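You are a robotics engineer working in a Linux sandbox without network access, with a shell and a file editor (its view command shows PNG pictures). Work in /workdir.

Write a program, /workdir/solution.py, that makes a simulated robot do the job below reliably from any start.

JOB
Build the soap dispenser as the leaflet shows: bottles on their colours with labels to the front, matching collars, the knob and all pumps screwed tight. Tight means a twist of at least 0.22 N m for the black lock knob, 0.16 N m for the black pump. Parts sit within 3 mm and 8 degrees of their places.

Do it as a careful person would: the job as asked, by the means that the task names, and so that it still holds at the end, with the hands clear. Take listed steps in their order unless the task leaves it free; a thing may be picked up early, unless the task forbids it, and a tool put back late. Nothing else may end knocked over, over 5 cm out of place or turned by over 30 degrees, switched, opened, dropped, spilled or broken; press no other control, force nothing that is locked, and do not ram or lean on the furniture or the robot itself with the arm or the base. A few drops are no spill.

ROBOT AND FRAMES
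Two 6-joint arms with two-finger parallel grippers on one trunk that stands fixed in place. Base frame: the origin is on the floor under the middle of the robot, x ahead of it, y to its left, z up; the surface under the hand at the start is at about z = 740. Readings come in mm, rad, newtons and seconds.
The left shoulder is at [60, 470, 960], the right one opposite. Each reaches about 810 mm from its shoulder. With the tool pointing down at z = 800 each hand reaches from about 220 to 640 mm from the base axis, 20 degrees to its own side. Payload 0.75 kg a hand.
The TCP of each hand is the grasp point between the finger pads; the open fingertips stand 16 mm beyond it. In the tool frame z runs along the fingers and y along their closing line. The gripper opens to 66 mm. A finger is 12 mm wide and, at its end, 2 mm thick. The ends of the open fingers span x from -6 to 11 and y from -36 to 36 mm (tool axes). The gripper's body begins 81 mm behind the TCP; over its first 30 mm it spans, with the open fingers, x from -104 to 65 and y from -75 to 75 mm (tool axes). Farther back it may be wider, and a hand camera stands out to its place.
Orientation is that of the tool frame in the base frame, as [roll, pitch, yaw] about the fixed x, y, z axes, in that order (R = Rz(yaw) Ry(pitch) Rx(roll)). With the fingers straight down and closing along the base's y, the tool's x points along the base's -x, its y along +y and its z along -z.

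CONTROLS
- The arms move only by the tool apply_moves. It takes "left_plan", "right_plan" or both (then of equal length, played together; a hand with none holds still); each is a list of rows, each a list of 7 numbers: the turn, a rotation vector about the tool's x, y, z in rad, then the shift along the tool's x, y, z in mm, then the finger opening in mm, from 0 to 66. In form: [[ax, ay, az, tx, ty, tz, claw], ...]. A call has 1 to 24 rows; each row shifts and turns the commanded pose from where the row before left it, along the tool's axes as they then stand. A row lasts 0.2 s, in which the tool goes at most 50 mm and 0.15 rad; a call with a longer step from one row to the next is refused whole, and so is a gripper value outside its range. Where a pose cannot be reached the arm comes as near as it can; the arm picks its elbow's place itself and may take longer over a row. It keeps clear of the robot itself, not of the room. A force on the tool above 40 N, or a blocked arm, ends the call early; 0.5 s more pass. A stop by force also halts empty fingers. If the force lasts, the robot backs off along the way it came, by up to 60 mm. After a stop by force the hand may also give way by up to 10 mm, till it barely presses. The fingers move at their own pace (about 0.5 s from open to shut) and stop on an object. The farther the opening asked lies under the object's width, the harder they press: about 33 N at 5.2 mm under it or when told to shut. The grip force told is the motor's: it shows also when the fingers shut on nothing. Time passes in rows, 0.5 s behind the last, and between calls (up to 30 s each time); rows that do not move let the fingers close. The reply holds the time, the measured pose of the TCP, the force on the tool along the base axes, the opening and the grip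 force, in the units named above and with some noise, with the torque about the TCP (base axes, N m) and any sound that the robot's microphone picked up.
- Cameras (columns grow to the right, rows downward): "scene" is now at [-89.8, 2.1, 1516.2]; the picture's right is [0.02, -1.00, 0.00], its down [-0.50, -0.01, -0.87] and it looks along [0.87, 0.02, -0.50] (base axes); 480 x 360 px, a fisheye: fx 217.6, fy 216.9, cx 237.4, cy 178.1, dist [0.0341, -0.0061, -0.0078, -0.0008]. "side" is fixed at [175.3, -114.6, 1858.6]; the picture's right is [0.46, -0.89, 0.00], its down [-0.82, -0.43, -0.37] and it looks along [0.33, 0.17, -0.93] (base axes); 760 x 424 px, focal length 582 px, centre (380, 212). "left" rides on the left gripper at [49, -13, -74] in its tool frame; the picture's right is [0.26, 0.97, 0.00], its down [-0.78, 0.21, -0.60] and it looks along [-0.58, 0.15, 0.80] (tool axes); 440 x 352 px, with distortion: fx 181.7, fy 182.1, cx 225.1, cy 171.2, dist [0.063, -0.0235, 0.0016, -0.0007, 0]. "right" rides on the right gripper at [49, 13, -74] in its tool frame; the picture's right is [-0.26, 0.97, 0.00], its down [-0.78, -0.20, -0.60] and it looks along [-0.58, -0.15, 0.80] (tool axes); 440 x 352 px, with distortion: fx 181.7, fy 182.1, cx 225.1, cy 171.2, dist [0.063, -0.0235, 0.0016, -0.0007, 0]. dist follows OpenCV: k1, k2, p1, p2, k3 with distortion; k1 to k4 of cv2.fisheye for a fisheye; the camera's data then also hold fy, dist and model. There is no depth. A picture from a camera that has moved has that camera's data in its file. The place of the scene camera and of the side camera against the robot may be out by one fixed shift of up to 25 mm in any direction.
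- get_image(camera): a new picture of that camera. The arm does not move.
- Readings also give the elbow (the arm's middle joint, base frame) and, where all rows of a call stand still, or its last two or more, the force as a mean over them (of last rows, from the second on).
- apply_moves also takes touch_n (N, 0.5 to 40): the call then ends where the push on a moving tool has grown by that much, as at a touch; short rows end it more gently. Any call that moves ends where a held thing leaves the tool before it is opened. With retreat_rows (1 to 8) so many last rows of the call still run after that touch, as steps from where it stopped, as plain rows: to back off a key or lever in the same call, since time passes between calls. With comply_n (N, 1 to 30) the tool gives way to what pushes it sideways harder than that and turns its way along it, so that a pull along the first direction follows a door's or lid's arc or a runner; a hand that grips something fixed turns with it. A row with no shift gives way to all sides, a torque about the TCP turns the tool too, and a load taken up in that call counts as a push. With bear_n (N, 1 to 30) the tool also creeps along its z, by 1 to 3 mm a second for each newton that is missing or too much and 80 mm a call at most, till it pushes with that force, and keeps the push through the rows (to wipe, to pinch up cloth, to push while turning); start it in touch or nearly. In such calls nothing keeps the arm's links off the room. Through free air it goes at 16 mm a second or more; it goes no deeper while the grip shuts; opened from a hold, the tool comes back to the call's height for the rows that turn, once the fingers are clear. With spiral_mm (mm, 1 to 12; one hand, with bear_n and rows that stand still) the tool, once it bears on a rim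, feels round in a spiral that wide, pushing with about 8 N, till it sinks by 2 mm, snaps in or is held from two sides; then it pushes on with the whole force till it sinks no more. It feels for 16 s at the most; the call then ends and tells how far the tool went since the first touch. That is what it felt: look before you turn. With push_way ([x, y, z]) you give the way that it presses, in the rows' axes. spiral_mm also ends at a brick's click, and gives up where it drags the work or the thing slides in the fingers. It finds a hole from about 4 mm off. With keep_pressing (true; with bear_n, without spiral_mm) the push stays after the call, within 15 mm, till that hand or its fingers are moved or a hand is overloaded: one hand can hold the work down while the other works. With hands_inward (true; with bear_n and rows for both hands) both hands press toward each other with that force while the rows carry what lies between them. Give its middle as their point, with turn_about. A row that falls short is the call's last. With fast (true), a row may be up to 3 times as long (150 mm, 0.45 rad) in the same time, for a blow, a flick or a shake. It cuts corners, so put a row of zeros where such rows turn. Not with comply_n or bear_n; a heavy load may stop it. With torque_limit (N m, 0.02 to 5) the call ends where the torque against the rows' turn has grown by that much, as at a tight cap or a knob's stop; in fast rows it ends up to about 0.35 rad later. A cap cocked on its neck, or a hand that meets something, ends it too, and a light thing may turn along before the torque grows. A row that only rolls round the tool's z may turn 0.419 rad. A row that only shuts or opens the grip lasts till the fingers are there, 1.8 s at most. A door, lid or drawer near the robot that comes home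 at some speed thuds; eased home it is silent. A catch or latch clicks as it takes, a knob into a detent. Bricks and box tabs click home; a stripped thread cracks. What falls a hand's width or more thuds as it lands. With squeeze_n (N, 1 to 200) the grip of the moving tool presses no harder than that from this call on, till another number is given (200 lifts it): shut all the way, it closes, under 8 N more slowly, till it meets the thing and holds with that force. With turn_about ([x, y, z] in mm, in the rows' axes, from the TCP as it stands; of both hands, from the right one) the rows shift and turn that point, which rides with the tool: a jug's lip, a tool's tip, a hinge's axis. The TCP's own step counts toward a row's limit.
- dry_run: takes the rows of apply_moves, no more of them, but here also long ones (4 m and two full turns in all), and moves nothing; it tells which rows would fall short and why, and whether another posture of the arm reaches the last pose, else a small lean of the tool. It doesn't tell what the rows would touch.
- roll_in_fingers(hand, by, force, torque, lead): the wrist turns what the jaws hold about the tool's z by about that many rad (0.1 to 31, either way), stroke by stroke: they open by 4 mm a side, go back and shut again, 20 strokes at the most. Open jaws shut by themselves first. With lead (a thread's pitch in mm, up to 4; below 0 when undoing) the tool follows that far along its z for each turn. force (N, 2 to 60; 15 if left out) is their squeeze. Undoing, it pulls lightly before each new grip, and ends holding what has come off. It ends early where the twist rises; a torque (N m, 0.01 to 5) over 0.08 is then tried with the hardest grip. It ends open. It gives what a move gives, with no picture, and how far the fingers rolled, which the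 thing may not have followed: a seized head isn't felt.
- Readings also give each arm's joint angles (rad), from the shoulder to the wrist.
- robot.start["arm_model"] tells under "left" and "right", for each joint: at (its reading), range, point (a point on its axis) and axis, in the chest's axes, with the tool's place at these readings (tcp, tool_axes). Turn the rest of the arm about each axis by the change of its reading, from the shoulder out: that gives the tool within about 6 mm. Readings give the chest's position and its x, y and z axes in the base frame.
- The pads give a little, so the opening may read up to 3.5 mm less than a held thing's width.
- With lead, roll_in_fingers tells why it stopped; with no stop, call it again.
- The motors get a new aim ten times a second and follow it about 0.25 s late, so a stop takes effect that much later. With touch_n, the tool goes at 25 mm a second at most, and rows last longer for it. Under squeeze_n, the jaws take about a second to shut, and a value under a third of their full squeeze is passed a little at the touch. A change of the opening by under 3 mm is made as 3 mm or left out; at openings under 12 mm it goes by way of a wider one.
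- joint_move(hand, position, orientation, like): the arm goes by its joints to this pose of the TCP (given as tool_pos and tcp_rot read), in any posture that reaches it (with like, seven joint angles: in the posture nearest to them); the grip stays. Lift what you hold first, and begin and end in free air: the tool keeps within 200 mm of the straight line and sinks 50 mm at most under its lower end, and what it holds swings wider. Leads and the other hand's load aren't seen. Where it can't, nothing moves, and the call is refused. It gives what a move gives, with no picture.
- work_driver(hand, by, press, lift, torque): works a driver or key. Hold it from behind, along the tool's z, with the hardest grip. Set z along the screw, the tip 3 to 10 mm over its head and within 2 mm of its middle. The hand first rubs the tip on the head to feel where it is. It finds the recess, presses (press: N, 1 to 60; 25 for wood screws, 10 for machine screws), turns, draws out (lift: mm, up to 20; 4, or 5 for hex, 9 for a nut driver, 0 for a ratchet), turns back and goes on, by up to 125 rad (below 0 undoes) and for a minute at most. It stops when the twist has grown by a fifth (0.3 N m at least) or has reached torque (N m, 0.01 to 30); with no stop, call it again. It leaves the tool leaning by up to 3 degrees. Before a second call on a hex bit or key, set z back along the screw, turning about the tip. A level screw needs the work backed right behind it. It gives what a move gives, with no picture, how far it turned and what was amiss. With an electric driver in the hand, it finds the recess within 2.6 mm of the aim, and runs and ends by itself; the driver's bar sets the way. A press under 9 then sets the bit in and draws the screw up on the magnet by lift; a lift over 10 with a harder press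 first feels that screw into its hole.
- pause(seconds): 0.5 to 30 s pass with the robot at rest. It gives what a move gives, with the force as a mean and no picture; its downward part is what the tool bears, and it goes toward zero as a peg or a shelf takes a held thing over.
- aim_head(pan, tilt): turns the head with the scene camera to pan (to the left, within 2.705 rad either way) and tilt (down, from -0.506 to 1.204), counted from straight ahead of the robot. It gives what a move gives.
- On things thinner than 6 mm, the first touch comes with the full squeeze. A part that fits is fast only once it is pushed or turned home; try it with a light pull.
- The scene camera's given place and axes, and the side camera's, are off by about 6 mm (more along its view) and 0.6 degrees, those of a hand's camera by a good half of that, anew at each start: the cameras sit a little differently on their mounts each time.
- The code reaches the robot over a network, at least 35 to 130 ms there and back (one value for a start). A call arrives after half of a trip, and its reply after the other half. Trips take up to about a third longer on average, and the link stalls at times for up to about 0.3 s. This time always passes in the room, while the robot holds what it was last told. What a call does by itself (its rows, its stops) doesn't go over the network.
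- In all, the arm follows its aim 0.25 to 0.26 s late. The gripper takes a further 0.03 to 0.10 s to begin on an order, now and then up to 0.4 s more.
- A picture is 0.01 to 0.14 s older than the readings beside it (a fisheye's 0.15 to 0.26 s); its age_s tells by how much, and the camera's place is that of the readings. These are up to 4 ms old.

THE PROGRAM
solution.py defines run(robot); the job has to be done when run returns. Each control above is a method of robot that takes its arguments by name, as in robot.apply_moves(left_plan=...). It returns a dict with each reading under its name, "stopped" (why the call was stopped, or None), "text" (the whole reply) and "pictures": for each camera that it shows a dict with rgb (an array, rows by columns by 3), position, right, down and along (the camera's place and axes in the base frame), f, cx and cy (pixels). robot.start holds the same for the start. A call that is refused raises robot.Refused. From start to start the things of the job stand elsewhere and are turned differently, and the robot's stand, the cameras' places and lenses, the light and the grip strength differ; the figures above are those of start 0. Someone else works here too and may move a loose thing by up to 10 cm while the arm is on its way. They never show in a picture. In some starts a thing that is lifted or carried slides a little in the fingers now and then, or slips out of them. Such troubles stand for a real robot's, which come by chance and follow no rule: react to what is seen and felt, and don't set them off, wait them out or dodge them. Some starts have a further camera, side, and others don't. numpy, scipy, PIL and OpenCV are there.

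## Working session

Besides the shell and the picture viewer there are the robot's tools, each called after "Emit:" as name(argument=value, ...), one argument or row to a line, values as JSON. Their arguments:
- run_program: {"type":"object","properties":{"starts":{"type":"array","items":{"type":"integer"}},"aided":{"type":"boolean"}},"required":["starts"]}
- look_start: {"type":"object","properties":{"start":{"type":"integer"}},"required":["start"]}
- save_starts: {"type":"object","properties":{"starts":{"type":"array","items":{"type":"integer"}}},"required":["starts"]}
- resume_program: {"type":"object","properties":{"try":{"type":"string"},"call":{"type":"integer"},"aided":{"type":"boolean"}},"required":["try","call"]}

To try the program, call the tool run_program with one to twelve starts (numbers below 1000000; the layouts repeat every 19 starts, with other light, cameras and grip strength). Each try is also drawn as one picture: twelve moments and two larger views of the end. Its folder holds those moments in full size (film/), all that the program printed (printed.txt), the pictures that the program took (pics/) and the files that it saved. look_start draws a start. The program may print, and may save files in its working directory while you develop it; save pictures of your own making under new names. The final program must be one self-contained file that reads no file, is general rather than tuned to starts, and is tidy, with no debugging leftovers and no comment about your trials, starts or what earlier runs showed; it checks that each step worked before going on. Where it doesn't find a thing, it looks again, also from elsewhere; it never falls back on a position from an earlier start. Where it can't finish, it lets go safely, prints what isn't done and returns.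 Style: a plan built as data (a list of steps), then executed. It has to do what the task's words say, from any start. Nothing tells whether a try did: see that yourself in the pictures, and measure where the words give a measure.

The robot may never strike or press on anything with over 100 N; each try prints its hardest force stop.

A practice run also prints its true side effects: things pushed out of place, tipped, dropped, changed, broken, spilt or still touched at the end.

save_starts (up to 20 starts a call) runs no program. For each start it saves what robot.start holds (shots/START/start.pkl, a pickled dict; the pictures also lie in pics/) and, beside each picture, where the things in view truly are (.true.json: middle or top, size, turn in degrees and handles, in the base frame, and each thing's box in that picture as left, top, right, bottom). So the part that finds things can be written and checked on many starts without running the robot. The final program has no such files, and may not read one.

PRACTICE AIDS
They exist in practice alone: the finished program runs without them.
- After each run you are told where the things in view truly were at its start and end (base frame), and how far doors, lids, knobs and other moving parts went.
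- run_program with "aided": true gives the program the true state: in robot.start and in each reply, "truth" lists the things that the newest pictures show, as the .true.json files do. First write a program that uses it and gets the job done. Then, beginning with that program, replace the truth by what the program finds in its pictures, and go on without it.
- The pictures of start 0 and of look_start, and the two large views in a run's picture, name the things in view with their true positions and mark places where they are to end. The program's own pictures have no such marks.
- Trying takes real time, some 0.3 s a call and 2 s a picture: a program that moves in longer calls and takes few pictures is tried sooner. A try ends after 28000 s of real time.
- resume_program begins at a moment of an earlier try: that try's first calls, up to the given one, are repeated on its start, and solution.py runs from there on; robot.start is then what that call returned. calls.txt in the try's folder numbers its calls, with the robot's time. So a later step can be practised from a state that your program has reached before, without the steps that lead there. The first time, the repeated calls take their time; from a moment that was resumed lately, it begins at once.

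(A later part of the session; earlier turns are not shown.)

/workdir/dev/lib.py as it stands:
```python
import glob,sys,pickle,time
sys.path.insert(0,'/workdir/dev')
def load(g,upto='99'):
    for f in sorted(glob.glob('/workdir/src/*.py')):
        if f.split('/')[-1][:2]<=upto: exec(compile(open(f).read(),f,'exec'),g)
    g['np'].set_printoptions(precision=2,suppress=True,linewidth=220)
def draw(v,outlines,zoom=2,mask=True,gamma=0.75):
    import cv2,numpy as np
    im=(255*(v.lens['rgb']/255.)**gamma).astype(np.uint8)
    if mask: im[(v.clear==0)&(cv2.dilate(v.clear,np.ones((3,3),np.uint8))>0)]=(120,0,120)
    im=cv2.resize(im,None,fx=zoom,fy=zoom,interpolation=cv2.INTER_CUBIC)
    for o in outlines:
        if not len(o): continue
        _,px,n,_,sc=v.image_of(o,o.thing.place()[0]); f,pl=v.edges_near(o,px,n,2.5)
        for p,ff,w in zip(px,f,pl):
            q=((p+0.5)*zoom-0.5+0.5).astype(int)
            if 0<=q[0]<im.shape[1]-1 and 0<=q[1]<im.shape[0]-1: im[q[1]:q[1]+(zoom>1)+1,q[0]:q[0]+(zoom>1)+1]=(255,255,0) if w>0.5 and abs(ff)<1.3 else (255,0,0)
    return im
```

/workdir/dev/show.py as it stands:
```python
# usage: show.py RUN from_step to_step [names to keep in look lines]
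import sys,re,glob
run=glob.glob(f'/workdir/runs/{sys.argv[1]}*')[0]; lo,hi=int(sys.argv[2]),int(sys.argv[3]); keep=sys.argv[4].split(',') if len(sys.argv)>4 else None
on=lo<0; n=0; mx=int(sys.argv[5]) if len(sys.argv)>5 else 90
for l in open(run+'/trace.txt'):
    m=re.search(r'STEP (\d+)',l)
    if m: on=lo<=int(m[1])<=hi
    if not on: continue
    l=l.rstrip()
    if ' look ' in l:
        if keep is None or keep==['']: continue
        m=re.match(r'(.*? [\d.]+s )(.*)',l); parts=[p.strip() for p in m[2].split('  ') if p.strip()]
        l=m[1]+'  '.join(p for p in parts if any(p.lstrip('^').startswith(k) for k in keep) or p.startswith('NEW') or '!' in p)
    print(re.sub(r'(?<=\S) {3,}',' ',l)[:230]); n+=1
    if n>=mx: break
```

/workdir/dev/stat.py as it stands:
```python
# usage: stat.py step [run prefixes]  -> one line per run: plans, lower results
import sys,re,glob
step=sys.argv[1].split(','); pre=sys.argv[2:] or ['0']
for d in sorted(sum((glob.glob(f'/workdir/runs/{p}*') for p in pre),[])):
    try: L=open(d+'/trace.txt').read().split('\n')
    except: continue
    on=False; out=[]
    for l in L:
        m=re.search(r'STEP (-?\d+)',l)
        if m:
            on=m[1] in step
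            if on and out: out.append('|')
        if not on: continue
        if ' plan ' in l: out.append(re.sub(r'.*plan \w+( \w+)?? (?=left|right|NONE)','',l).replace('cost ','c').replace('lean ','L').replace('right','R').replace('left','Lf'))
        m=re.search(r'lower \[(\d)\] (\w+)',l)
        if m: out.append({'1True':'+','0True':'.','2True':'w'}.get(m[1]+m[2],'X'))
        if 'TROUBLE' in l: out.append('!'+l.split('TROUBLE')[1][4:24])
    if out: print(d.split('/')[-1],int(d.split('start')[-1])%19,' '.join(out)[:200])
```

View /tmp/v.png

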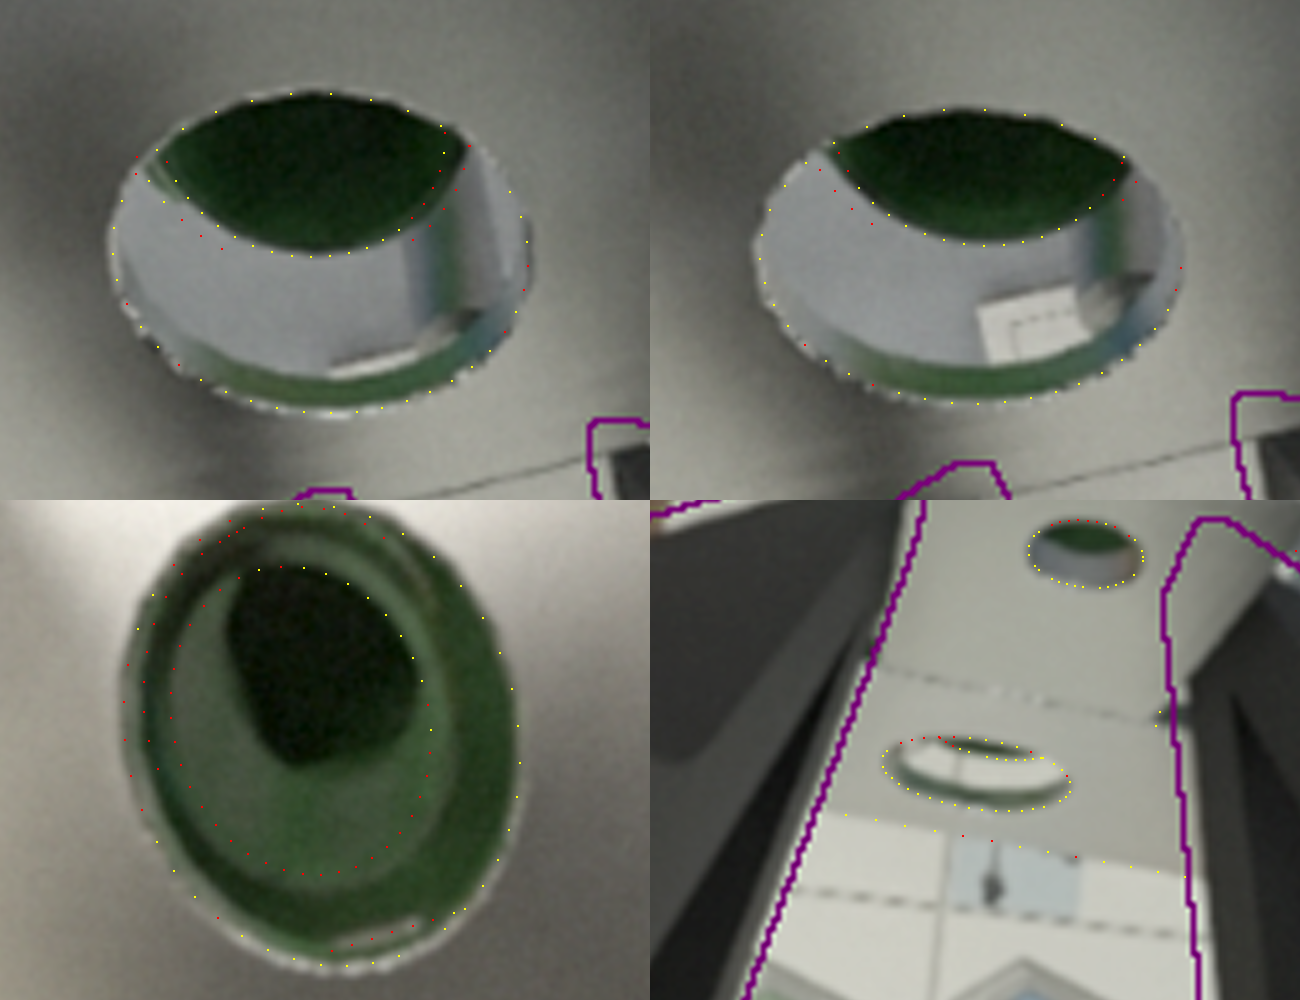

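```bash
cd /workdir; grep -a -n "STEP\|TROUBLE\|>>\|turned" runs/031_start76/trace.txt | cut -c1-170 | head -70; python3 dev/stat.py 4 031; python3 dev/stat.py 9,11,13 031
```

```text
5:#15 t69  SPOUT turned 90.0
10:#24 t92  SPOUT turned 15.0
12:#24 t92 STEP -1
15:#24 t92 STEP 0 stand the orange bottle on its colour
41:#60 t143 STEP 1 stand the green bottle on its colour
70:#105 t198 STEP 2 stand the blue bottle on its colour
87:#127 t222 STEP 3 lay the lock plate over the necks
117:#174 t280 STEP 4 set the lock knob on the post
119:#177 t291  SPOUT turned 135.0
159:#247 t388  TROUBLE the knob catches on its way down
194:#304 t471 STEP 5 screw the lock knob tight
289:#462 t744    >> tighten>on stopped in row 6 (left hand): the torque grew by the amount asked; the commanded pose is now the measured one
297:#470 t750  turned [np.float64(38.09)]
298:#470 t750 STEP 6 put the orange collar on its bottle
315:#499 t793 STEP 7 put the green collar on its bottle
332:#529 t833 STEP 8 put the blue collar on its bottle
340:#542 t853  SPOUT turned 115.0
350:#558 t874 STEP 9 set a pump into the blue bottle
352:#561 t887  SPOUT turned 75.0
354:#561 t887  TROUBLE the pump is not as it was seen
357:#566 t898  SPOUT turned 170.0
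359:#566 t898  TROUBLE the pump is not as it was seen
379:#595 t940 STEP 10 screw the pump of the blue bottle tight
420:#672 t1063  turned [np.float64(12.72), np.float64(38.09)]
421:#672 t1063 STEP 11 set a pump into the green bottle
434:#698 t1103    >> put>aim>settle stopped in row 4 (right hand): the held thing left the tool; the commanded pose is now the measured one
443:#708 t1117  TROUBLE the pump slipped out of the fingers
481:#760 t1204 STEP 12 screw the pump of the green bottle tight
489:#773 t1230  SPOUT turned 165.0
496:#784 t1245  SPOUT turned 160.0
504:#795 t1261    >> tighten>settle left hand out of reach, approached as far as the arm can: row 1 (row 1: the arm is stretched; short by 6.0 mm and 0.035 rad)
507:#796 t1263  TROUBLE the fingers missed the pump
548:#863 t1357    >> tighten>on stopped in row 5 (left hand): the torque grew by the amount asked; the commanded pose is now the measured one
554:#869 t1362  turned [np.float64(12.99), np.float64(12.72), np.float64(38.09)]
555:#869 t1362 STEP 13 set a pump into the orange bottle
558:#873 t1381  SPOUT turned 155.0
560:#873 t1381  TROUBLE the pump is not as it was seen
566:#882 t1401  TROUBLE no hand can get at the pump
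572:#891 t1417  TROUBLE no hand can get at the pump
578:#900 t1433  TROUBLE no hand can get at the pump
584:#909 t1448  TROUBLE no hand can get at the pump
590:#918 t1464  TROUBLE no hand can get at the pump
596:#927 t1480  TROUBLE no hand can get at the pump
602:#936 t1496  TROUBLE no hand can get at the pump
608:#945 t1512  TROUBLE no hand can get at the pump
614:#954 t1528  TROUBLE no hand can get at the pump
031_start76 0 R h0 c1.2 L0.55  R h0 c0.1 L0.51  X X X X X X ! knob catches on its R h0 c0.0 L0.81  X X X X X w
031_start79 3 R h0 c0.3 L0.20  R h0 c0.0 L0.16  +
031_start84 8 R h0 c0.7 L0.00  R h0 c0.0 L-0.04  w
031_start85 9 R h0 c0.2 L0.00  R h0 c0.0 L-0.02  X X X X X +
031_start93 17 R h0 c1.1 L0.70  R h0 c0.6 L0.66  +
031_start94 18 R h0 c1.1 L0.40  ! knob is not as it w R h0 c0.5 L0.40  R h0 c0.0 L0.38  X X +
031_start76 0 R h1 c8.5 L1.00 via [ 340. -120.] ! pump is not as it w R h1 c7.2 L-1.00 via [ 340. -120.] ! pump is not as it w R h1 c9.0 L1.00  R h1 c8.7 L1.00  + + + | R h1 c2.0 L1.00  R h1 c0.2 L0.98  + + ! pump 
031_start79 3 R h0 c1.2 L0.50  R h0 c0.0 L0.53  + + + | R h0 c0.2 L0.25  R h0 c0.0 L0.24  X X X X + + + | R h1 c2.7 L-1.30  R h1 c0.1 L-1.29  + + +
031_start84 8 R h0 c0.9 L0.25  ! fingers missed the  R h0 c0.2 L0.25  ! pump is not as it w R h0 c0.2 L0.25  R h0 c0.1 L0.17  + + + | R h0 c0.0 L0.00  ! pump is not as it w R h0 c0.0 L0.00  R h0 c0.0 L0.02  + + + |
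031_start85 9 R h0 c1.3 L0.50  R h0 c0.1 L0.50  + + + | R h0 c1.0 L0.25  R h0 c0.1 L0.25  + + + | R h2 c7.2 L-1.90 via [ 340. -320.] ! pump is not as it w R h2 c7.8 L-1.57 via [ 300. -280.] R h2 c8.3 L-1.62 via [ 3
031_start93 17 R h1 c2.3 L1.00  R h1 c0.6 L1.01  + + + | R h0 c1.5 L0.50  R h0 c0.4 L0.48  + + + | R h1 c7.3 L-1.30  R h1 c0.0 L-1.31  + + +
031_start94 18 R h1 c13.2 L1.00  ! pump is not as it w R h1 c7.6 L-1.15  R h1 c7.8 L-1.21  w + w | R h0 c1.8 L0.70  R h0 c0.4 L0.68  + + + | R h1 c2.5 L-1.30  R h1 c0.1 L-1.30  + + +
```

```bash
cd /workdir; python3 dev/show.py 031_start76 4 4 plat,grbo,stan,knob 90 | grep -v "settle" | cut -c1-200 | head -48; python3 dev/show.py 031_start85 4 4 plat,grbo,stan,knob 90 | grep -v settle | cut -c1-200
```

```text
#174 t280 STEP 4 set the lock knob on the post
#174 t280  plan knob right h0 cost 1.2 lean 0.55
#177 t291  SPOUT turned 135.0
#177 t291 look r take 0.4s stan 0.73/24 (4,8,-0|0)  knob 1.00/46 (6,4,-0|0)
#179 t294 look r take 0.2s knob 0.93/49 (6,4,-0|0)
#183 t298 grip [1] 0 -> 26.5 F(2,2,-1) grip 33.2
#185 t299 look r take 0.3s ^knob 0.97/31 (5,4,-0|-0 t3:0)
#185 t299  plan knob right h0 cost 0.1 lean 0.51
#187 t304 look r put 0.5s grbo 0.51/50 (5,8,1|7)  stan 0.76/62 (3,8,-0|0)  plat 0.55/120 (2,6,-0|1)  ^knob 0.96/33 (1,5,1|-0 t0:3)
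#190 t306 look r put>aim 0.5s grbo 0.78/49 (5,8,1|8)  stan 0.75/67 (3,8,-0|0)  plat 0.49/110 (1,6,-0|2)  ^knob 1.00/33 (2,4,1|-0 t1:2)
#193 t315 lower [2] False (3.0,1.2,1.3) F(4,3,12) w 26.5
#195 t316 look r put>aim 0.4s grbo 0.78/51 (5,8,1|8)  stan 0.74/62 (3,8,-0|0)  plat 0.51/116 (1,6,-0|2)  ^knob 0.99/33 (1,4,1|-0 t1:5)
#203 t328 lower [2] False (3.4,3.2,1.3) F(-6,-6,10) w 26.5
#207 t331 look r put>aim 0.4s grbo 0.73/53 (5,8,1|8)  stan 0.70/61 (3,8,-0|0)  plat 0.52/116 (1,6,-0|2)  ^knob 0.98/34 (2,4,0|-0 t1:6)
#209 t333 look r put>aim 0.4s grbo 0.49/49 (5,8,1|8)  stan 0.71/66 (3,8,-0|0)  plat 0.52/110 (1,6,-0|2)  ^knob 0.99/34 (2,4,1|0 t0:5)
#217 t345 lower [2] False (2.8,4.6,0.3) F(1,2,12) w 26.5
#221 t348 look r put>aim 0.4s grbo 0.65/51 (5,8,1|8)  stan 0.66/66 (3,8,-0|0)  plat 0.51/110 (1,6,-0|2)  ^knob 0.92/34 (2,4,1|-0 t3:8)
#223 t349 look r put>aim 1.0s stan 0.59/67 (3,8,-0|0)  plat 0.57/110 (1,6,-0|2)  ^knob 0.94/34 (2,4,0|-0 t0:4)  grbo 0.88/53 (8,7,1|5 t2:0)
#226 t358 lower [2] False (1.6,-0.7,0.6) F(-2,-0,7) w 26.5
#229 t360 look r put>aim 0.4s grbo 0.75/54 (7,8,1|8 t3:0)  stan 0.66/65 (3,8,-0|0)  plat 0.55/112 (1,6,0|2)  ^knob 0.89/34 (2,4,1|0 t1:4)
#232 t362 look r put>aim 0.5s grbo 0.57/52 (7,8,1|9 t3:0)  stan 0.57/73 (3,8,-0|0)  plat 0.56/104 (1,6,0|2)  ^knob 0.90/34 (1,5,0|-0 t0:3)
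#236 t371 lower [2] False (5.4,5.0,-0.8) F(-0,1,13) w 26.5
#239 t374 look r put>aim 1.2s grbo 0.50/55 (7,8,1|8 t3:0)  stan 0.60/66 (3,8,-0|0)  plat 0.54/122 (1,6,0|2)  ^knob 0.84/33 (1,6,1|0 t4:8)
#241 t376 look r put>aim 1.1s stan 0.50/81 (3,8,-0|0)  plat 0.54/123 (1,6,0|2)  ^knob 0.80/33 (2,5,-1|-0 t1:4)  grbo 0.75/48 (9,8,1|7 t2:0)
#246 t387 lower [2] False (4.8,5.7,0.0) F(-2,-1,12) w 26.3
#247 t388  TROUBLE the knob catches on its way down
#249 t389 look r recover>recover 1.1s grbo 0.73/60 (8,8,0|10 t3:0)  stan 0.43/48 (3,8,-0|0)  plat 0.54/154 (1,6,0|2)  ^knob 0.70/33 (1,5,0|0 t4:6)
#251 t391 look r recover>recover 1.2s grbo 0.64/56 (7,8,0|10 t3:0)  stan 0.43/53 (3,8,-0|0)  plat 0.58/147 (0,6,0|2)  ^knob 0.60/33 (1,4,0|0 t5:7)
#251 t391  plan knob right h0 cost 0.0 lean 0.81
#253 t395 look r put 0.9s stan 0.58/72 (2,8,-0|0)  plat 0.63/214 (0,6,0|2)  ^knob 0.70/33 (-1,5,1|0 t2:2)  grbo 0.80/68 (4,9,1|14)
#256 t398 look r put>aim 0.3s grbo 0.87/65 (4,9,1|15)  stan 0.54/76 (2,8,-0|0)  plat 0.75/198 (0,6,0|2)  ^knob 0.73/34 (0,4,0|0 t2:1)
#262 t409 lower [2] False (1.8,1.8,0.5) F(-2,-3,7) w 26.3
#264 t410 look r put>aim 0.4s grbo 0.86/59 (4,9,1|15)  stan 0.57/72 (2,8,-0|0)  plat 0.75/195 (0,5,0|2)  ^knob 0.76/33 (-0,5,0|0 t2:1)
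#266 t412 look r put>aim 0.4s grbo 0.89/66 (4,9,1|15)  stan 0.59/76 (2,8,-0|0)  plat 0.72/196 (0,6,0|2)  ^knob 0.69/33 (1,5,0|0 t0:2)
#269 t420 lower [2] False (0.7,2.0,0.9) F(-1,0,7) w 26.3
#271 t421 look r put>aim 0.3s grbo 0.85/63 (4,9,1|15)  stan 0.58/79 (2,8,-0|0)  plat 0.77/194 (1,6,0|1)  ^knob 0.83/33 (-0,5,-0|-0)
#275 t430 lower [2] False (1.8,1.6,0.3) F(0,4,11) w 26.3
#279 t433 look r put>aim 0.5s grbo 0.89/63 (4,9,1|15)  stan 0.58/75 (3,8,-0|0)  plat 0.74/198 (1,6,0|1)  ^knob 0.79/33 (-0,6,1|-0 t1:2)
#282 t441 lower [2] False (2.3,3.7,0.8) F(-2,-2,12) w 26.3
#286 t444 look r put>aim 0.4s grbo 0.86/59 (4,9,1|15)  stan 0.58/76 (3,8,-0|0)  plat 0.76/205 (1,6,0|1)  ^knob 0.80/33 (0,5,-0|0 t1:2)
#289 t452 lower [2] False (1.9,3.4,0.2) F(-2,0,10) w 26.3
#294 t456 look r put>aim 0.3s grbo 0.84/66 (4,9,1|15)  stan 0.58/75 (3,8,-0|0)  plat 0.75/210 (1,6,0|1)  ^knob 0.86/35 (0,5,-0|0 t1:2)
#299 t466 lower [2] True (-0.1,-0.7,-7.0) F(-7,-7,8) w 26.2
#300 t466 look r put 0.5s grbo 0.79/96 (3,9,0|16)  stan 0.58/92 (2,7,-0|0)  plat 0.74/168 (-0,6,0|1)  ^knob 0.83/35 (1,5,-0|-0 t2:0)
#302 t469 grip [1] 52 -> 52.2 F(3,4,0) grip 0.1
#304 t471 look r put>confirm 0.4s grbo 0.73/101 (3,10,0|16)  stan 0.56/93 (2,8,-0|0)  plat 0.71/190 (0,6,0|1)  knob 0.87/46 (1,5,-0|-0)
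#304 t471 put [53] off (-2.0,-1.3,0.2) turn (-0.1,-0.3,0.1)
#138 t232 STEP 4 set the lock knob on the post
#138 t232  plan knob right h0 cost 0.2 lean 0.00
#140 t236 look r take 0.3s stan 0.63/32 (13,-1,-1|-1)  knob 0.97/45 (12,-2,-0|-0)
#142 t238 look r take 0.2s knob 0.64/50 (12,-2,-0|-0)
#145 t241 grip [1] 0 -> 26.8 F(3,3,1) grip 33.1
#147 t243 look r take 0.2s stan 0.78/25 (13,-1,-1|-1)  ^knob 1.00/28 (13,-2,-0|-0)
#147 t243  plan knob right h0 cost 0.0 lean -0.02
#149 t246 look r put 0.3s grbo 0.88/89 (12,-2,-0|-1)  plat 0.65/107 (11,-1,-1|-1)  ^knob 0.84/28 (13,-2,-0|-0 t1:2)
#152 t248 look r put>aim 0.4s grbo 0.93/91 (12,-2,-0|-1)  plat 0.66/101 (11,-1,-1|-1)  ^knob 0.66/28 (13,-2,-1|0 t1:2)
#154 t255 lower [2] False (-0.0,0.4,0.2) F(-2,-2,14) w 26.8
#156 t257 look r put>aim 0.3s grbo 0.94/91 (12,-2,0|-1)  plat 0.63/107 (11,-1,-1|-1)  ^knob 0.65/28 (13,-2,-1|0)
#159 t265 lower [2] False (-0.1,0.7,0.0) F(0,-0,15) w 26.8
#161 t266 look r put>aim 0.4s grbo 0.88/91 (12,-2,0|-1)  plat 0.62/108 (11,-1,-1|-1)  ^knob 0.67/28 (13,-2,-0|-0 t0:2)
#169 t278 lower [2] False (1.6,2.5,0.5) F(-4,-5,12) w 26.8
#173 t281 look r put>aim 0.3s grbo 0.94/91 (12,-2,0|-1)  plat 0.63/107 (11,-1,-0|-1)  ^knob 0.81/28 (13,-2,-1|-0 t1:3)
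#177 t290 lower [2] False (1.0,1.3,0.4) F(-3,-6,12) w 26.8
#179 t291 look r put>aim 0.4s grbo 0.92/90 (12,-2,0|-1)  plat 0.58/111 (11,-1,-0|-1)  ^knob 0.76/28 (13,-2,-1|-0 t1:2)
#187 t304 lower [2] False (1.8,3.1,0.2) F(-5,-7,13) w 26.8
#191 t306 look r put>aim 0.3s grbo 0.93/91 (12,-2,0|-1)  plat 0.67/100 (11,-1,-0|-1)  ^knob 0.67/28 (13,-2,-1|-0 t0:3)
#195 t311 lower [1] True (1.7,-0.4,-6.4) F(-3,-3,4) w 26.8
#196 t311 look r put 0.3s grbo 0.92/94 (12,-2,0|-1)  plat 0.69/89 (11,-1,-0|-1)  ^knob 0.51/29 (12,-1,-2|0 t3:0)
#198 t313 grip [1] 52 -> 51.7 F(-5,-8,-0) grip 0.1
#200 t314 look r put>confirm 0.4s grbo 0.83/85 (12,-2,0|-1)  plat 0.58/116 (12,-1,-0|-1)  knob 0.72/46 (13,-2,-2|0)
#200 t314 put [53] off (0.3,-1.3,-1.7) turn (0.2,0.0,-0.0)
```

```bash
cd /workdir/dev; python3 replay.py 031_start76:105 031_start76:190 031_start76:256 031_start85:156 | cut -c1-300
```

```text
031_start76 105 0.3s rack 0.93/63 (7,5,0|1)  orbo 0.84/127 (4,6,1|2)  grbo 0.99/141 (3,6,0|1)  stan 0.74/99 (4,7,-1|0)  pump 0.75/25 (6,5,0|-0 t91:90)
031_start76 190 0.4s orbo 0.65/77 (4,6,1|0)  grbo 0.78/49 (5,8,1|8)  blbo 0.97/39 (3,7,0|-0)  stan 0.75/67 (3,8,-0|0)  plat 0.49/110 (1,6,-0|2)  ^knob 1.00/33 (2,4,1|-0 t1:2)
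031_start76 256 0.3s orbo 0.67/102 (3,6,1|1)  grbo 0.87/65 (4,9,1|15)  blbo 0.69/96 (2,7,0|-90)  stan 0.54/76 (2,8,-0|0)  plat 0.75/198 (0,6,0|2)  ^knob 0.73/34 (0,4,0|0 t2:1)
031_start85 156 0.4s grbo 0.94/91 (12,-2,0|-1)  blbo 0.89/76 (12,-2,0|-1)  plat 0.63/107 (11,-1,-1|-1)  ^knob 0.65/28 (13,-2,-1|0)
```

View /tmp/v.png

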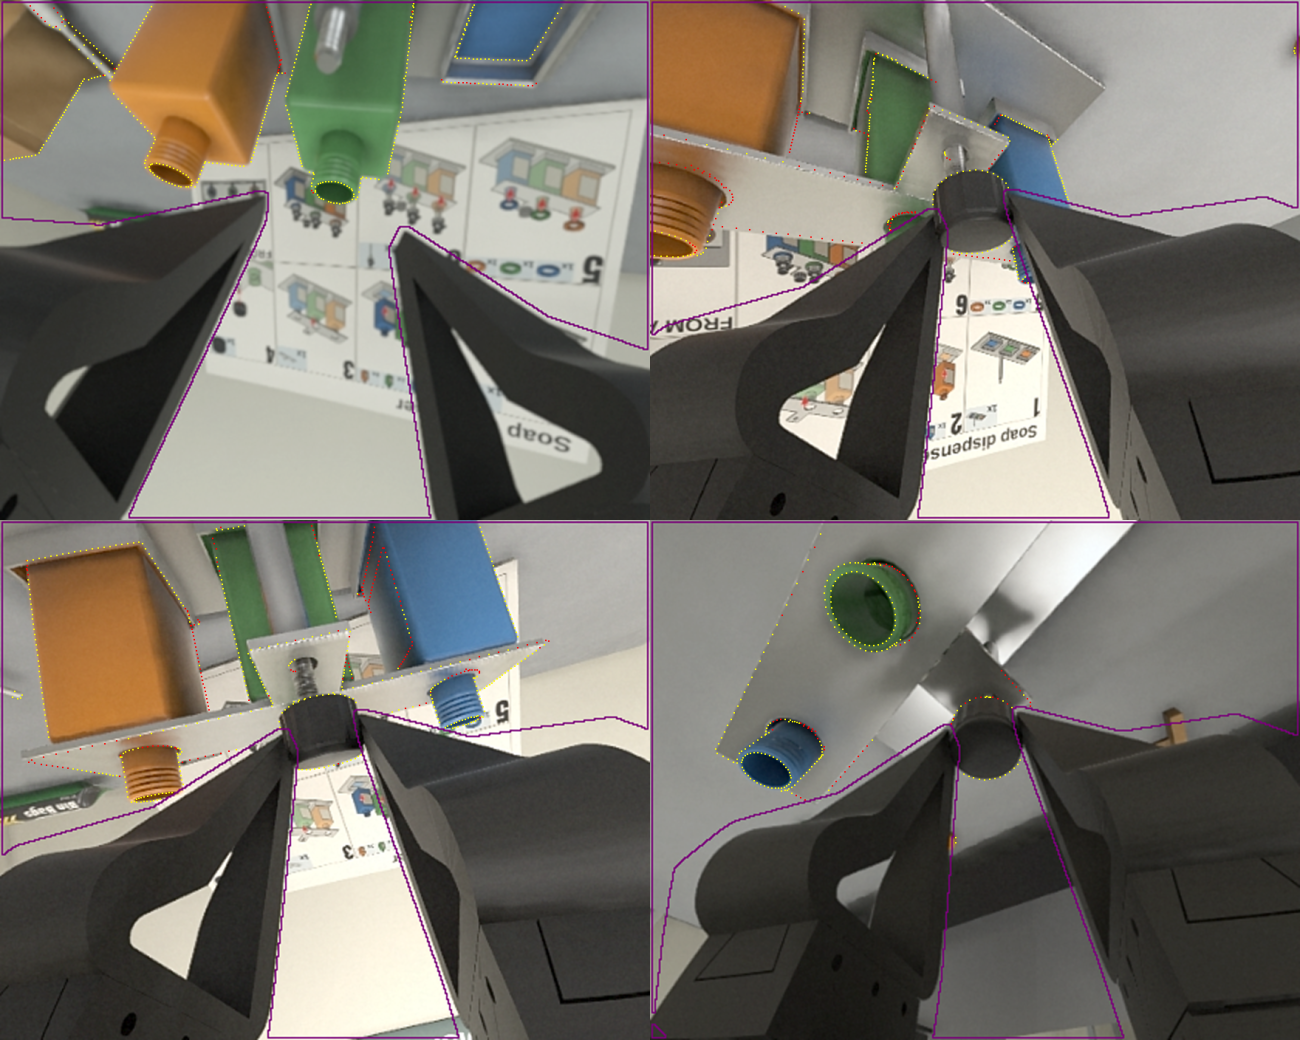

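```bash
cd /workdir; grep -l -a "spiral" -r runs/*/calls.txt runs/*/printed.txt dev/*.py 2>/dev/null | head -20; ls dev; ls runs | cut -d_ -f1 | uniq -c | tr '\n' ' '
```

```text
runs/010_start4/printed.txt
dev/exp_knob.py
dev/m1.py
allfake.sh
ba.py
c1.py
c2.py
c3.py
calls.py
cam.py
col.py
e1.py
e2.py
e3.py
e4.py
e5.py
ed.py
exp_knob.py
explib.py
fake.py
fing.py
fitkin.py
geo.py
geo4.py
harness.py
joints.py
kin.py
layouts.py
lib.py
m1.py
m2.py
m3.py
m4.py
m5.py
m6.py
m7.py
m8.py
m9.py
mech.py
mk.sh
replay.py
show.py
snap.py
stat.py
t1.py
t10.py
t11.py
t12.py
t13.py
t14.py
t15.py
t16.py
t17.py
t18.py
t19.py
t2.py
t3.py
t4.py
t5.py
t6.py
t7.py
t8.py
t9.py
tr.py
view.py
w2.py
worlds.pkl
worlds.py
worlds_old.pkl
worlds_raw.pkl
      1 002       1 003       1 004       1 005       1 006       1 007       1 009       1 010       1 011       1 012       1 013       1 014       1 015       1 016       1 017       6 018       1 019       1 020       1 021       1 022       1 023      12 024       4 025       4 026       4 027       4 028      12 029       4 030       8 031 
```

```bash
cd /workdir; cat dev/exp_knob.py | head -50; grep -a -i -B1 -A2 "spiral" runs/010_start4/printed.txt | cut -c1-420 | head -40; ls dev/m*.py; head -c 1500 dev/m9.py
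```

```text
def perform(cell,step):
    stand,thing=cell.thing('stand'),cell.thing('knob'); arms=list(cell.arms.values()); rng=np.random.default_rng(1)
    seats=Seats(stand,np.array([frame(rz(y),(0,POST_Y,STUD_TOP-6)) for y in np.arange(12)*np.pi/6]),(6,))
    mv=lambda:plan_move(arms,cell.scenery(thing),thing,seats,seats._replace(poses=[]))
    m=mv(); take(cell,thing,m.arm,m.grasp); m=mv(); arm=m.arm
    seat=lambda:stand.pose()@m.seat
    goal=lambda h:lifted(seat(),h)@inverse(thing.pose())@arm.pose()
    rel=lambda:thing.pose()[:3,3]-seat()[:3,3]
    cell.travel(arm,goal(21)); cell.look(arm)
    tip=lambda:apply(inverse(arm.pose())@thing.pose(),(0,0,0))
    aim(cell,arm,lambda:goal(12),tip(),0.6)
    for k in range(14):
        off=np.r_[rng.uniform(-2,2,2),0]*(k>0)
        if k%4==3: cell.look(arm)
        arm.settle(shifted(goal(11),off),0.8,tip()); a=rel()
        arm.go(lifted(arm.pose(),4.0-rel()[2]),4.0,free=False); b=rel(); F=arm.reading('wrist_force')
        s=f"TRIAL {k} hover {_f(a)} touch {_f(b)} Fz {F[2]:.0f}"
        if k%2:
            g=lifted(arm.pose(),2.5-rel()[2]); t=_D.t
            for lo,hi in ((2,6),(6,11),(11,16)):
                an=np.arange(24)*np.pi/4; R=np.linspace(lo,hi,24)
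                arm.follow([arm.trimmed(joints_for(arm.side,g),shifted(g,r*np.array([np.cos(x),np.sin(x),0])),tip()) for x,r in zip(an,R)],free=False)
                s+=f" wig{hi} {_f(rel())} Fz {arm.reading('wrist_force')[2]:.0f}"
                if rel()[2]<4.3: break
            arm.go(lifted(arm.pose(),-1.5-rel()[2]),4.0,free=False); s+=f" press {_f(rel())} {_D.t-t:.0f}s"
        else:
            arm.go(lifted(arm.pose(),-1.5-rel()[2]),4.0,free=False); s+=f" press {_f(rel())} Fz {arm.reading('wrist_force')[2]:.0f}"
            if rel()[2]>3:
                t=_D.t; r=cell.link.call('apply_moves',**{arm.side+'_plan':[[0,0,0,0,0,0,0]]*3},bear_n=6,spiral_mm=5,push_way=(-arm.read_pose()[2,:3]).tolist())
                arm.command=arm.read_pose()
                s+=f" spiral {_f(rel())} {_D.t-t:.0f}s Fz {arm.reading('wrist_force')[2]:.0f} "+' | '.join(l for l in r['text'].split('\n') if not l.startswith(('left_','right_','t:','chest','head','left joints','right joints','taken')))[:300]
        _say(s)
        arm.go(lifted(arm.pose(),19-rel()[2]),8.0,free=False)
    cell.look(arm)
    raise _Stop
   >> the left tool went since the first touch: [-1.4, 0.9, -7.1] | stopped in row 2 (left hand): it sank and bears again, or is held from two sides; the commanded pose is now the measured one
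spiral #33 [349.9 -22.2 882.3] F [-4.1, 7.2, -1.1] Mz 0.01 w 0.0
green cond [375.0, -36.0, 830.0] yaw -87.0 tilt 5 z [764.0, 896.0]
END green cond [379.0, -43.0, 829.0] yaw -98.0 tilt 0 z [766.0, 893.0] 36
--
   >> the left tool went since the first touch: [5.3, -4.7, 0.5]
spiral #107 [ 370.9 -117.6  886. ] F [-4.4, 8.2, 6.4] Mz 0.0 w 22.6
blue shower [377.0, -121.0, 830.0] yaw -92.0 tilt 7 z [762.0, 897.0]
END blue shower [292.0, -92.0, 786.0] yaw -137.0 tilt 95 z [752.0, 820.0] 110
dev/m1.py
dev/m2.py
dev/m3.py
dev/m4.py
dev/m5.py
dev/m6.py
dev/m7.py
dev/m8.py
dev/m9.py
dev/mech.py
def crank(k,a,D,angle,lean,touch):
    t=k.T('black pump',D); z=t['foot_top_z'][1]-44; sp=np.radians(t['yaw']-90); R=pointing(bearing(a,D),lean)
    pose=lambda th:frame(R,np.array([D[0]+31*np.cos(th),D[1]+31*np.sin(th),z+27+(th-sp)*3/6.283])-R[:,2]*16)
    a.grip(0); th=sp+1.3; jgo(a,lifted(pose(th),30)); to(a,pose(th),within=2); end=sp+0.55-angle; t0=k.readings['t']
    while th>end+0.05:
        nxt=max(end,th-2.1); ths=np.linspace(th,nxt,8)[1:]
        ok=a.follow([joints_for(a.side,pose(x)) for x in ths],free=False,**touch); p=apply(a.pose(),[0,0,16])-D
        got=nxt+wrap(np.arctan2(p[1],p[0])-nxt)
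        print('  finger',round(np.degrees(got-sp)),'lag',round(np.degrees(got-nxt)),'r',round(np.hypot(*p[:2]),1),'z',round(p[2]+D[2]-z,1),'F',a.reading('wrist_force'),k.tell('black pump',D)[11:],k.tell('stand')[:30],round(k.readings['t']-t0))
        th=nxt if ok else got
    a.go(lifted(a.pose(),30),free=False)
def run(robot):
    k,L,R=setup(robot); a=R; a.claw=0
    try:
        k.pic('scene'); k.pic('side')
        release(a,50); a.go(lifted(a.pose(),52)); D=k.F('blue shower')[:3,3]+[0,0,127]; k.pic('side'); k.pic('right'); print(k.tell('black pump',D))
        crank(k,a,D,np.radians(594-50),0.3,dict(touch_n=14)); k.pic('right','cranked')
        a.grip(50); near=np.array([411,-348.]); t=k.T('black pump',near)
        C=np.array([411,-348,848.])+rz(np.radians(t['yaw']))@[0,8.5,0]; g=frame(pointing(np.radians(t['yaw']+90),0.0),C+UP*20); jgo(a,lifted(g,70)); print(to(a,g)
```

```bash
cd /workdir; grep -a -h "TRIAL" runs/02[4-7]*/trace.txt | cut -c1-330 | head -60; grep -a -l TRIAL runs/*/trace.txt
```

```text
#44 t119 TRIAL 0 hover (0.5,0.2,10.3) touch (2.1,0.5,7.1) Fz 4 press (4.9,3.4,6.9) Fz 12 spiral (7.6,9.2,6.8) 17s Fz 8 the right tool went since the first touch: [2.8, 5.8, -0.2]
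#53 t142 TRIAL 1 hover (-0.8,2.1,9.8) touch (1.0,2.9,6.9) Fz 12 wig6 (1.2,4.5,7.0) Fz 11 wig11 (-0.3,4.5,6.6) Fz 15 wig16 (-0.6,3.3,6.6) Fz 13 press (2.0,5.2,6.4) 18s
#62 t151 TRIAL 2 hover (-1.4,-0.6,14.0) touch (-0.1,-0.2,1.9) Fz 2 press (0.0,-0.6,0.2) Fz 9
#70 t168 TRIAL 3 hover (1.9,-0.2,12.9) touch (3.1,1.4,7.1) Fz 7 wig6 (4.0,2.2,7.2) Fz 7 wig11 (-1.3,-0.9,0.3) Fz 11 press (-1.3,-1.1,0.5) 12s
#78 t193 TRIAL 4 hover (0.5,-1.3,12.4) touch (1.3,-1.3,7.5) Fz 7 press (2.5,0.2,7.4) Fz 8 spiral (5.1,5.0,7.3) 17s Fz 8 the right tool went since the first touch: [2.4, 4.9, -0.4]
#87 t217 TRIAL 5 hover (1.0,-0.2,11.4) touch (2.6,0.8,9.7) Fz -2 wig6 (9.1,-3.3,8.3) Fz 0 wig11 (13.3,-8.3,9.5) Fz -1 wig16 (19.4,-12.2,13.9) Fz 0 press (20.4,-9.6,10.8) 18s
#93 t240 TRIAL 6 hover (-0.9,1.3,11.2) touch (1.7,3.6,10.4) Fz 9 press (4.3,6.6,10.1) Fz 12 spiral (-3.0,21.8,-4.0) 16s Fz 2 the right tool went since the first touch: [-6.7, 15.5, -14.2]
#103 t256 TRIAL 7 hover (-0.1,0.6,12.2) touch (1.7,1.7,11.3) Fz 8 wig6 (1.7,-0.3,3.4) Fz 4 press (2.0,0.1,3.3) 7s
#109 t268 TRIAL 8 hover (-1.9,-0.8,10.6) touch (-0.3,0.9,9.5) Fz 6 press (2.6,2.6,8.7) Fz 10 spiral (0.1,-0.9,2.5) 6s Fz -0 the right tool went since the first touch: [-2.8, -4.1, -6.4] | stopped in row 3 (right hand): it sank and bears again, or is held from two sides; the commanded pose is now the measured one
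#117 t291 TRIAL 9 hover (-1.3,-0.7,12.9) touch (0.9,1.7,8.9) Fz 6 wig6 (4.4,2.1,9.1) Fz 7 wig11 (6.9,2.0,8.9) Fz 8 wig16 (-5.6,3.4,1.0) Fz 12 press (-5.6,3.3,1.1) 17s
#125 t316 TRIAL 10 hover (1.1,-0.8,16.2) touch (1.6,-1.1,7.9) Fz 7 press (2.9,0.5,8.1) Fz 9 spiral (0.5,-4.2,7.6) 17s Fz 5 the right tool went since the first touch: [-2.5, -4.8, -0.4]
#135 t340 TRIAL 11 hover (-0.1,2.3,10.3) touch (1.4,3.7,7.0) Fz 11 wig6 (4.1,6.2,6.8) Fz 10 wig11 (12.0,-5.9,8.6) Fz 1 wig16 (-11.2,11.3,-7.6) Fz 2 press (-12.5,10.9,-6.9) 18s
#142 t355 TRIAL 12 hover (1.3,1.5,12.7) touch (2.5,3.4,5.5) Fz 9 press (4.8,5.9,3.4) Fz 11 spiral (7.3,7.3,-14.1) 6s Fz 0 the right tool went since the first touch: [2.3, 1.3, -17.6] | stopped in row 3 (right hand): it sank and bears again, or is held from two sides; the commanded pose is now the measured one
#149 t368 TRIAL 13 hover (-0.5,-0.5,8.4) touch (0.2,-0.8,4.8) Fz 2 wig6 (2.3,0.3,4.1) Fz 7 press (3.1,0.9,4.2) 7s
#44 t130 TRIAL 0 hover (0.2,0.1,10.4) touch (0.1,-1.5,6.6) Fz 8 press (1.0,-1.4,6.3) Fz 10 spiral (0.1,0.3,-0.4) 5s Fz -1 the right tool went since the first touch: [-0.7, 1.6, -6.7] | stopped in row 3 (right hand): it sank and bears again, or is held from two sides; the commanded pose is now the measured one
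#54 t150 TRIAL 1 hover (-1.4,2.7,10.4) touch (-0.5,3.8,6.3) Fz 11 wig6 (2.2,6.3,5.2) Fz 12 wig11 (0.5,0.7,0.2) Fz 3 press (0.6,0.6,-1.2) 12s
#62 t158 TRIAL 2 hover (0.3,0.2,13.2) touch (0.1,0.3,-0.9) Fz 4 press (0.2,0.3,-1.0) Fz 11
#70 t175 TRIAL 3 hover (0.4,-0.9,11.7) touch (2.2,-0.6,5.5) Fz 6 wig6 (2.5,-0.5,5.5) Fz 8 wig11 (1.8,1.1,-1.3) Fz 9 press (1.8,1.0,-1.4) 12s
#75 t180 TRIAL 4 hover (-0.1,-2.3,9.4) touch (0.8,0.2,2.3) Fz 4 press (1.5,0.8,-1.1) Fz 8
#83 t193 TRIAL 5 hover (1.6,-0.7,8.5) touch (1.9,1.1,7.0) Fz 2 wig6 (1.0,0.1,2.1) Fz -0 press (1.4,0.7,-1.1) 7s
#89 t204 TRIAL 6 hover (-0.9,1.9,11.5) touch (0.3,2.2,8.8) Fz 2 press (1.9,3.5,5.7) Fz 8 spiral (1.5,0.8,-1.2) 5s Fz -0 the right tool went since the first touch: [-0.3, -2.8, -6.6] | stopped in row 3 (right hand): it sank and bears again, or is held from two sides; the commanded pose is now the measured one
#99 t227 TRIAL 7 hover (0.1,0.3,12.0) touch (0.4,2.1,8.1) Fz 2 wig6 (1.5,3.8,5.6) Fz 5 wig11 (8.5,-6.3,8.4) Fz -3 wig16 (-7.4,3.0,0.2) Fz 3 press (-14.5,8.4,-0.5) 17s
#108 t243 TRIAL 8 hover (-2.6,-0.6,7.9) touch (-1.0,1.6,5.6) Fz 5 press (1.8,5.1,5.5) Fz 7 spiral (1.1,1.0,-0.9) 8s Fz -0 the right tool went since the first touch: [-0.7, -4.0, -6.6] | stopped in row 3 (right hand): it sank and bears again, or is held from two sides; the commanded pose is now the measured one
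#115 t255 TRIAL 9 hover (-1.8,-1.2,12.0) touch (-0.6,-0.0,6.4) Fz 2 wig6 (0.7,0.2,-0.7) Fz 6 press (1.3,0.6,-0.8) 6s
#123 t273 TRIAL 10 hover (0.3,-1.7,10.9) touch (1.0,-1.8,8.0) Fz 4 press (2.7,-0.5,7.6) Fz 11 spiral (1.1,0.5,1.2) 11s Fz -2 the right tool went since the first touch: [-1.8, 0.6, -6.4] | stopped in row 3 (right hand): it sank and bears again, or is held from two sides; the commanded pose is now the measured one
#132 t295 TRIAL 11 hover (0.2,2.2,12.8) touch (0.4,3.4,7.8) Fz 5 wig6 (1.9,3.8,8.0) Fz 7 wig11 (4.0,2.4,7.8) Fz 5 wig16 (2.1,-1.5,0.2) Fz 9 press (1.9,-1.7,0.1) 17s
#139 t313 TRIAL 12 hover (2.4,0.4,11.2) touch (3.9,0.5,7.1) Fz 6 press (5.5,2.4,7.0) Fz 13 spiral (1.6,-1.8,0.3) 11s Fz -1 the right tool went since the first touch: [-4.1, -4.1, -6.7] | stopped in row 3 (right hand): it sank and bears again, or is held from two sides; the commanded pose is now the measured one
#147 t326 TRIAL 13 hover (0.4,-2.0,11.3) touch (0.3,-2.3,2.7) Fz 2 wig6 (1.7,-1.6,1.5) Fz 2 press (2.0,-1.5,0.5) 6s
#47 t141 TRIAL 0 hover (0.7,0.3,12.5) touch (1.4,0.4,6.1) Fz 10 press (0.5,-0.0,-0.2) Fz 13
#55 t163 TRIAL 1 hover (-2.1,2.4,11.4) touch (-2.3,2.6,6.3) Fz 9 wig6 (-2.4,2.9,5.9) Fz 16 wig11 (-0.8,0.4,6.0) Fz 18 wig16 (-1.6,-3.4,-3.2) Fz 5 press (-8.7,-1.8,-3.1) 17s
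#60 t173 TRIAL 2 hover (-0.1,0.3,10.5) touch (1.0,0.5,6.0) Fz 15 press (1.5,1.6,5.9) Fz 21 spiral (-0.2,1.8,-0.3) 4s Fz 4 the right tool went since the first touch: [-1.7, 0.1, -6.4] | stopped in row 3 (right hand): it sank and bears again, or is held from two sides; the commanded pose is now the measured one
#67 t185 TRIAL 3 hover (1.6,-0.6,8.1) touch (-0.3,-0.1,6.3) Fz 4 wig6 (-2.0,-3.5,0.7) Fz 11 press (-1.9,-3.4,0.6) 6s
#71 t190 TRIAL 4 hover (0.3,-2.5,13.2) touch (-2.3,-3.5,0.7) Fz 8 press (-2.1,-3.5,0.5) Fz 12
#78 t202 TRIAL 5 hover (0.7,0.9,9.7) touch (0.8,0.2,7.3) Fz 14 wig6 (-2.3,-3.8,0.7) Fz 8 press (-2.3,-3.8,0.6) 6s
#84 t214 TRIAL 6 hover (-0.5,1.2,10.8) touch (-2.0,-0.6,7.4) Fz 13 press (-1.9,-0.6,7.2) Fz 17 spiral (-2.1,-3.7,0.9) 6s Fz 3 the right tool went since the first touch: [0.1, -3.2, -6.6] | stopped in row 3 (right hand): it sank and bears again, or is held from two sides; the commanded pose is now the measured one
#90 t225 TRIAL 7 hover (-0.1,0.3,11.7) touch (-2.1,-1.6,7.6) Fz 14 wig6 (-3.7,-4.8,1.1) Fz 6 press (-3.6,-4.7,1.0) 6s
#97 t238 TRIAL 8 hover (-1.6,0.2,10.3) touch (-2.4,-0.5,7.6) Fz 15 press (-2.2,-0.4,7.6) Fz 16 spiral (-3.7,-4.8,1.2) 6s Fz 3 the right tool went since the first touch: [-1.1, -4.2, -6.5] | stopped in row 3 (right hand): it sank and bears again, or is held from two sides; the commanded pose is now the measured one
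#103 t250 TRIAL 9 hover (-0.7,-1.4,10.7) touch (-0.6,-2.1,7.5) Fz 15 wig6 (-3.8,-4.9,1.1) Fz 8 press (-3.8,-4.9,0.9) 6s
#109 t263 TRIAL 10 hover (1.5,-1.2,10.8) touch (-0.3,-3.0,7.7) Fz 14 press (0.0,-3.0,7.5) Fz 19 spiral (-3.8,-4.8,0.3) 7s Fz 5 the right tool went since the first touch: [-3.9, -1.8, -7.5] | stopped in row 3 (right hand): it sank and bears again, or is held from two sides; the commanded pose is now the measured one
#119 t277 TRIAL 11 hover (-0.9,2.7,9.9) touch (-0.1,2.2,9.6) Fz 16 wig6 (-1.5,-1.2,3.0) Fz 12 press (-1.5,-1.2,2.9) 7s
#124 t290 TRIAL 12 hover (2.0,0.6,10.9) touch (1.7,0.2,9.3) Fz 16 press (2.0,0.4,9.2) Fz 19 spiral (-1.1,-1.2,2.2) 7s Fz 5 the right tool went since the first touch: [-3.4, -1.3, -7.3] | stopped in row 3 (right hand): it sank and bears again, or is held from two sides; the commanded pose is now the measured one
#131 t302 TRIAL 13 hover (-0.1,-0.9,11.3) touch (-1.5,-1.2,2.4) Fz 6 wig6 (-1.3,-1.4,2.4) Fz 5 press (-1.2,-1.2,2.1) 7s
#44 t118 TRIAL 0 hover (0.2,-0.5,12.8) touch (-0.5,0.1,3.8) Fz 3 press (-0.2,0.1,0.5) Fz 4
#56 t145 TRIAL 1 hover (-0.5,2.6,10.2) touch (1.6,4.7,7.1) Fz 2 wig6 (5.3,6.2,6.9) Fz 6 wig11 (11.6,-2.8,12.9) Fz -2 wig16 (-2.7,13.0,4.5) Fz 1 press (-1.8,13.4,-0.2) 18s
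#64 t170 TRIAL 2 hover (-0.5,-0.6,8.4) touch (1.1,-0.0,6.8) Fz 8 press (3.9,1.3,6.6) Fz 11 spiral (5.9,3.7,5.3) 17s Fz 7 the right tool went since the first touch: [1.7, 2.1, -1.0]
#77 t196 TRIAL 3 hover (2.0,0.9,14.6) touch (0.2,0.9,1.5) Fz 5 wig6 (4.1,-2.6,8.4) Fz -2 wig11 (0.9,-1.9,6.5) Fz 17 wig16 (4.0,-7.4,-0.7) Fz 13 press (1.5,-6.9,-1.3) 17s
#84 t221 TRIAL 4 hover (-0.1,-0.8,11.5) touch (0.4,-0.1,5.7) Fz 8 press (1.6,0.9,5.3) Fz 11 spiral (4.3,3.7,5.1) 17s Fz 7 the right tool went since the first touch: [2.8, 2.8, -0.1]
#92 t244 TRIAL 5 hover (1.4,-0.1,10.2) touch (2.1,0.6,5.2) Fz 10 wig6 (1.7,1.8,5.0) Fz 11 wig11 (2.5,3.4,5.0) Fz 13 wig16 (15.0,-14.5,8.4) Fz -1 press (16.3,-10.6,5.6) 18s
#102 t264 TRIAL 6 hover (-0.9,2.3,16.2) touch (2.3,2.6,5.1) Fz 7 press (6.1,6.0,4.1) Fz 12 spiral (2.4,11.5,-14.1) 10s Fz 2 the right tool went since the first touch: [-3.5, 5.9, -18.5] | stopped in row 3 (right hand): it sank and bears again, or is held from two sides; the commanded pose is now the measured one
#113 t281 TRIAL 7 hover (-1.8,0.8,9.1) touch (-0.5,1.3,6.1) Fz 3 wig6 (2.0,1.1,1.4) Fz 2 press (2.7,1.6,0.1) 6s
#121 t307 TRIAL 8 hover (-2.4,0.4,10.5) touch (-1.0,0.6,6.6) Fz 3 press (1.6,1.3,3.8) Fz 2 spiral (2.8,1.1,-1.7) 17s Fz 9 the right tool went since the first touch: [-0.2, -0.3, -1.6]
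#129 t321 TRIAL 9 hover (-2.2,-1.7,10.4) touch (-1.5,-3.2,1.9) Fz 2 wig6 (-1.8,-3.9,-0.5) Fz 2 press (-1.5,-3.9,-1.1) 6s
#134 t343 TRIAL 10 hover (1.6,-0.9,10.3) touch (2.3,-0.7,5.8) Fz 5 press (3.8,0.5,5.5) Fz 11 spiral (1.6,-4.8,5.4) 17s Fz 6 the right tool went since the first touch: [-2.3, -5.8, -0.3]
#144 t368 TRIAL 11 hover (-0.2,2.4,9.6) touch (1.2,3.0,7.4) Fz 4 wig6 (3.2,3.3,7.4) Fz 6 wig11 (7.0,-0.9,7.3) Fz 8 wig16 (-4.6,11.3,5.2) Fz 2 press (-4.6,11.8,1.1) 18s
#151 t392 TRIAL 12 hover (0.9,1.6,10.5) touch (1.8,0.9,7.7) Fz 5 press (3.8,2.4,7.6) Fz 8 spiral (0.8,-1.9,7.0) 17s Fz 7 the right tool went since the first touch: [-3.5, -4.8, -0.7]
#160 t410 TRIAL 13 hover (-0.5,-0.3,11.3) touch (-0.8,-0.6,6.3) Fz 10 wig6 (-0.7,-0.9,6.5) Fz 10 wig11 (-2.2,-6.4,0.2) Fz 8 press (-2.5,-6.3,0.1) 12s
runs/027_start0/trace.txt
runs/027_start10/trace.txt
runs/027_start2/trace.txt
runs/027_start7/trace.txt
```

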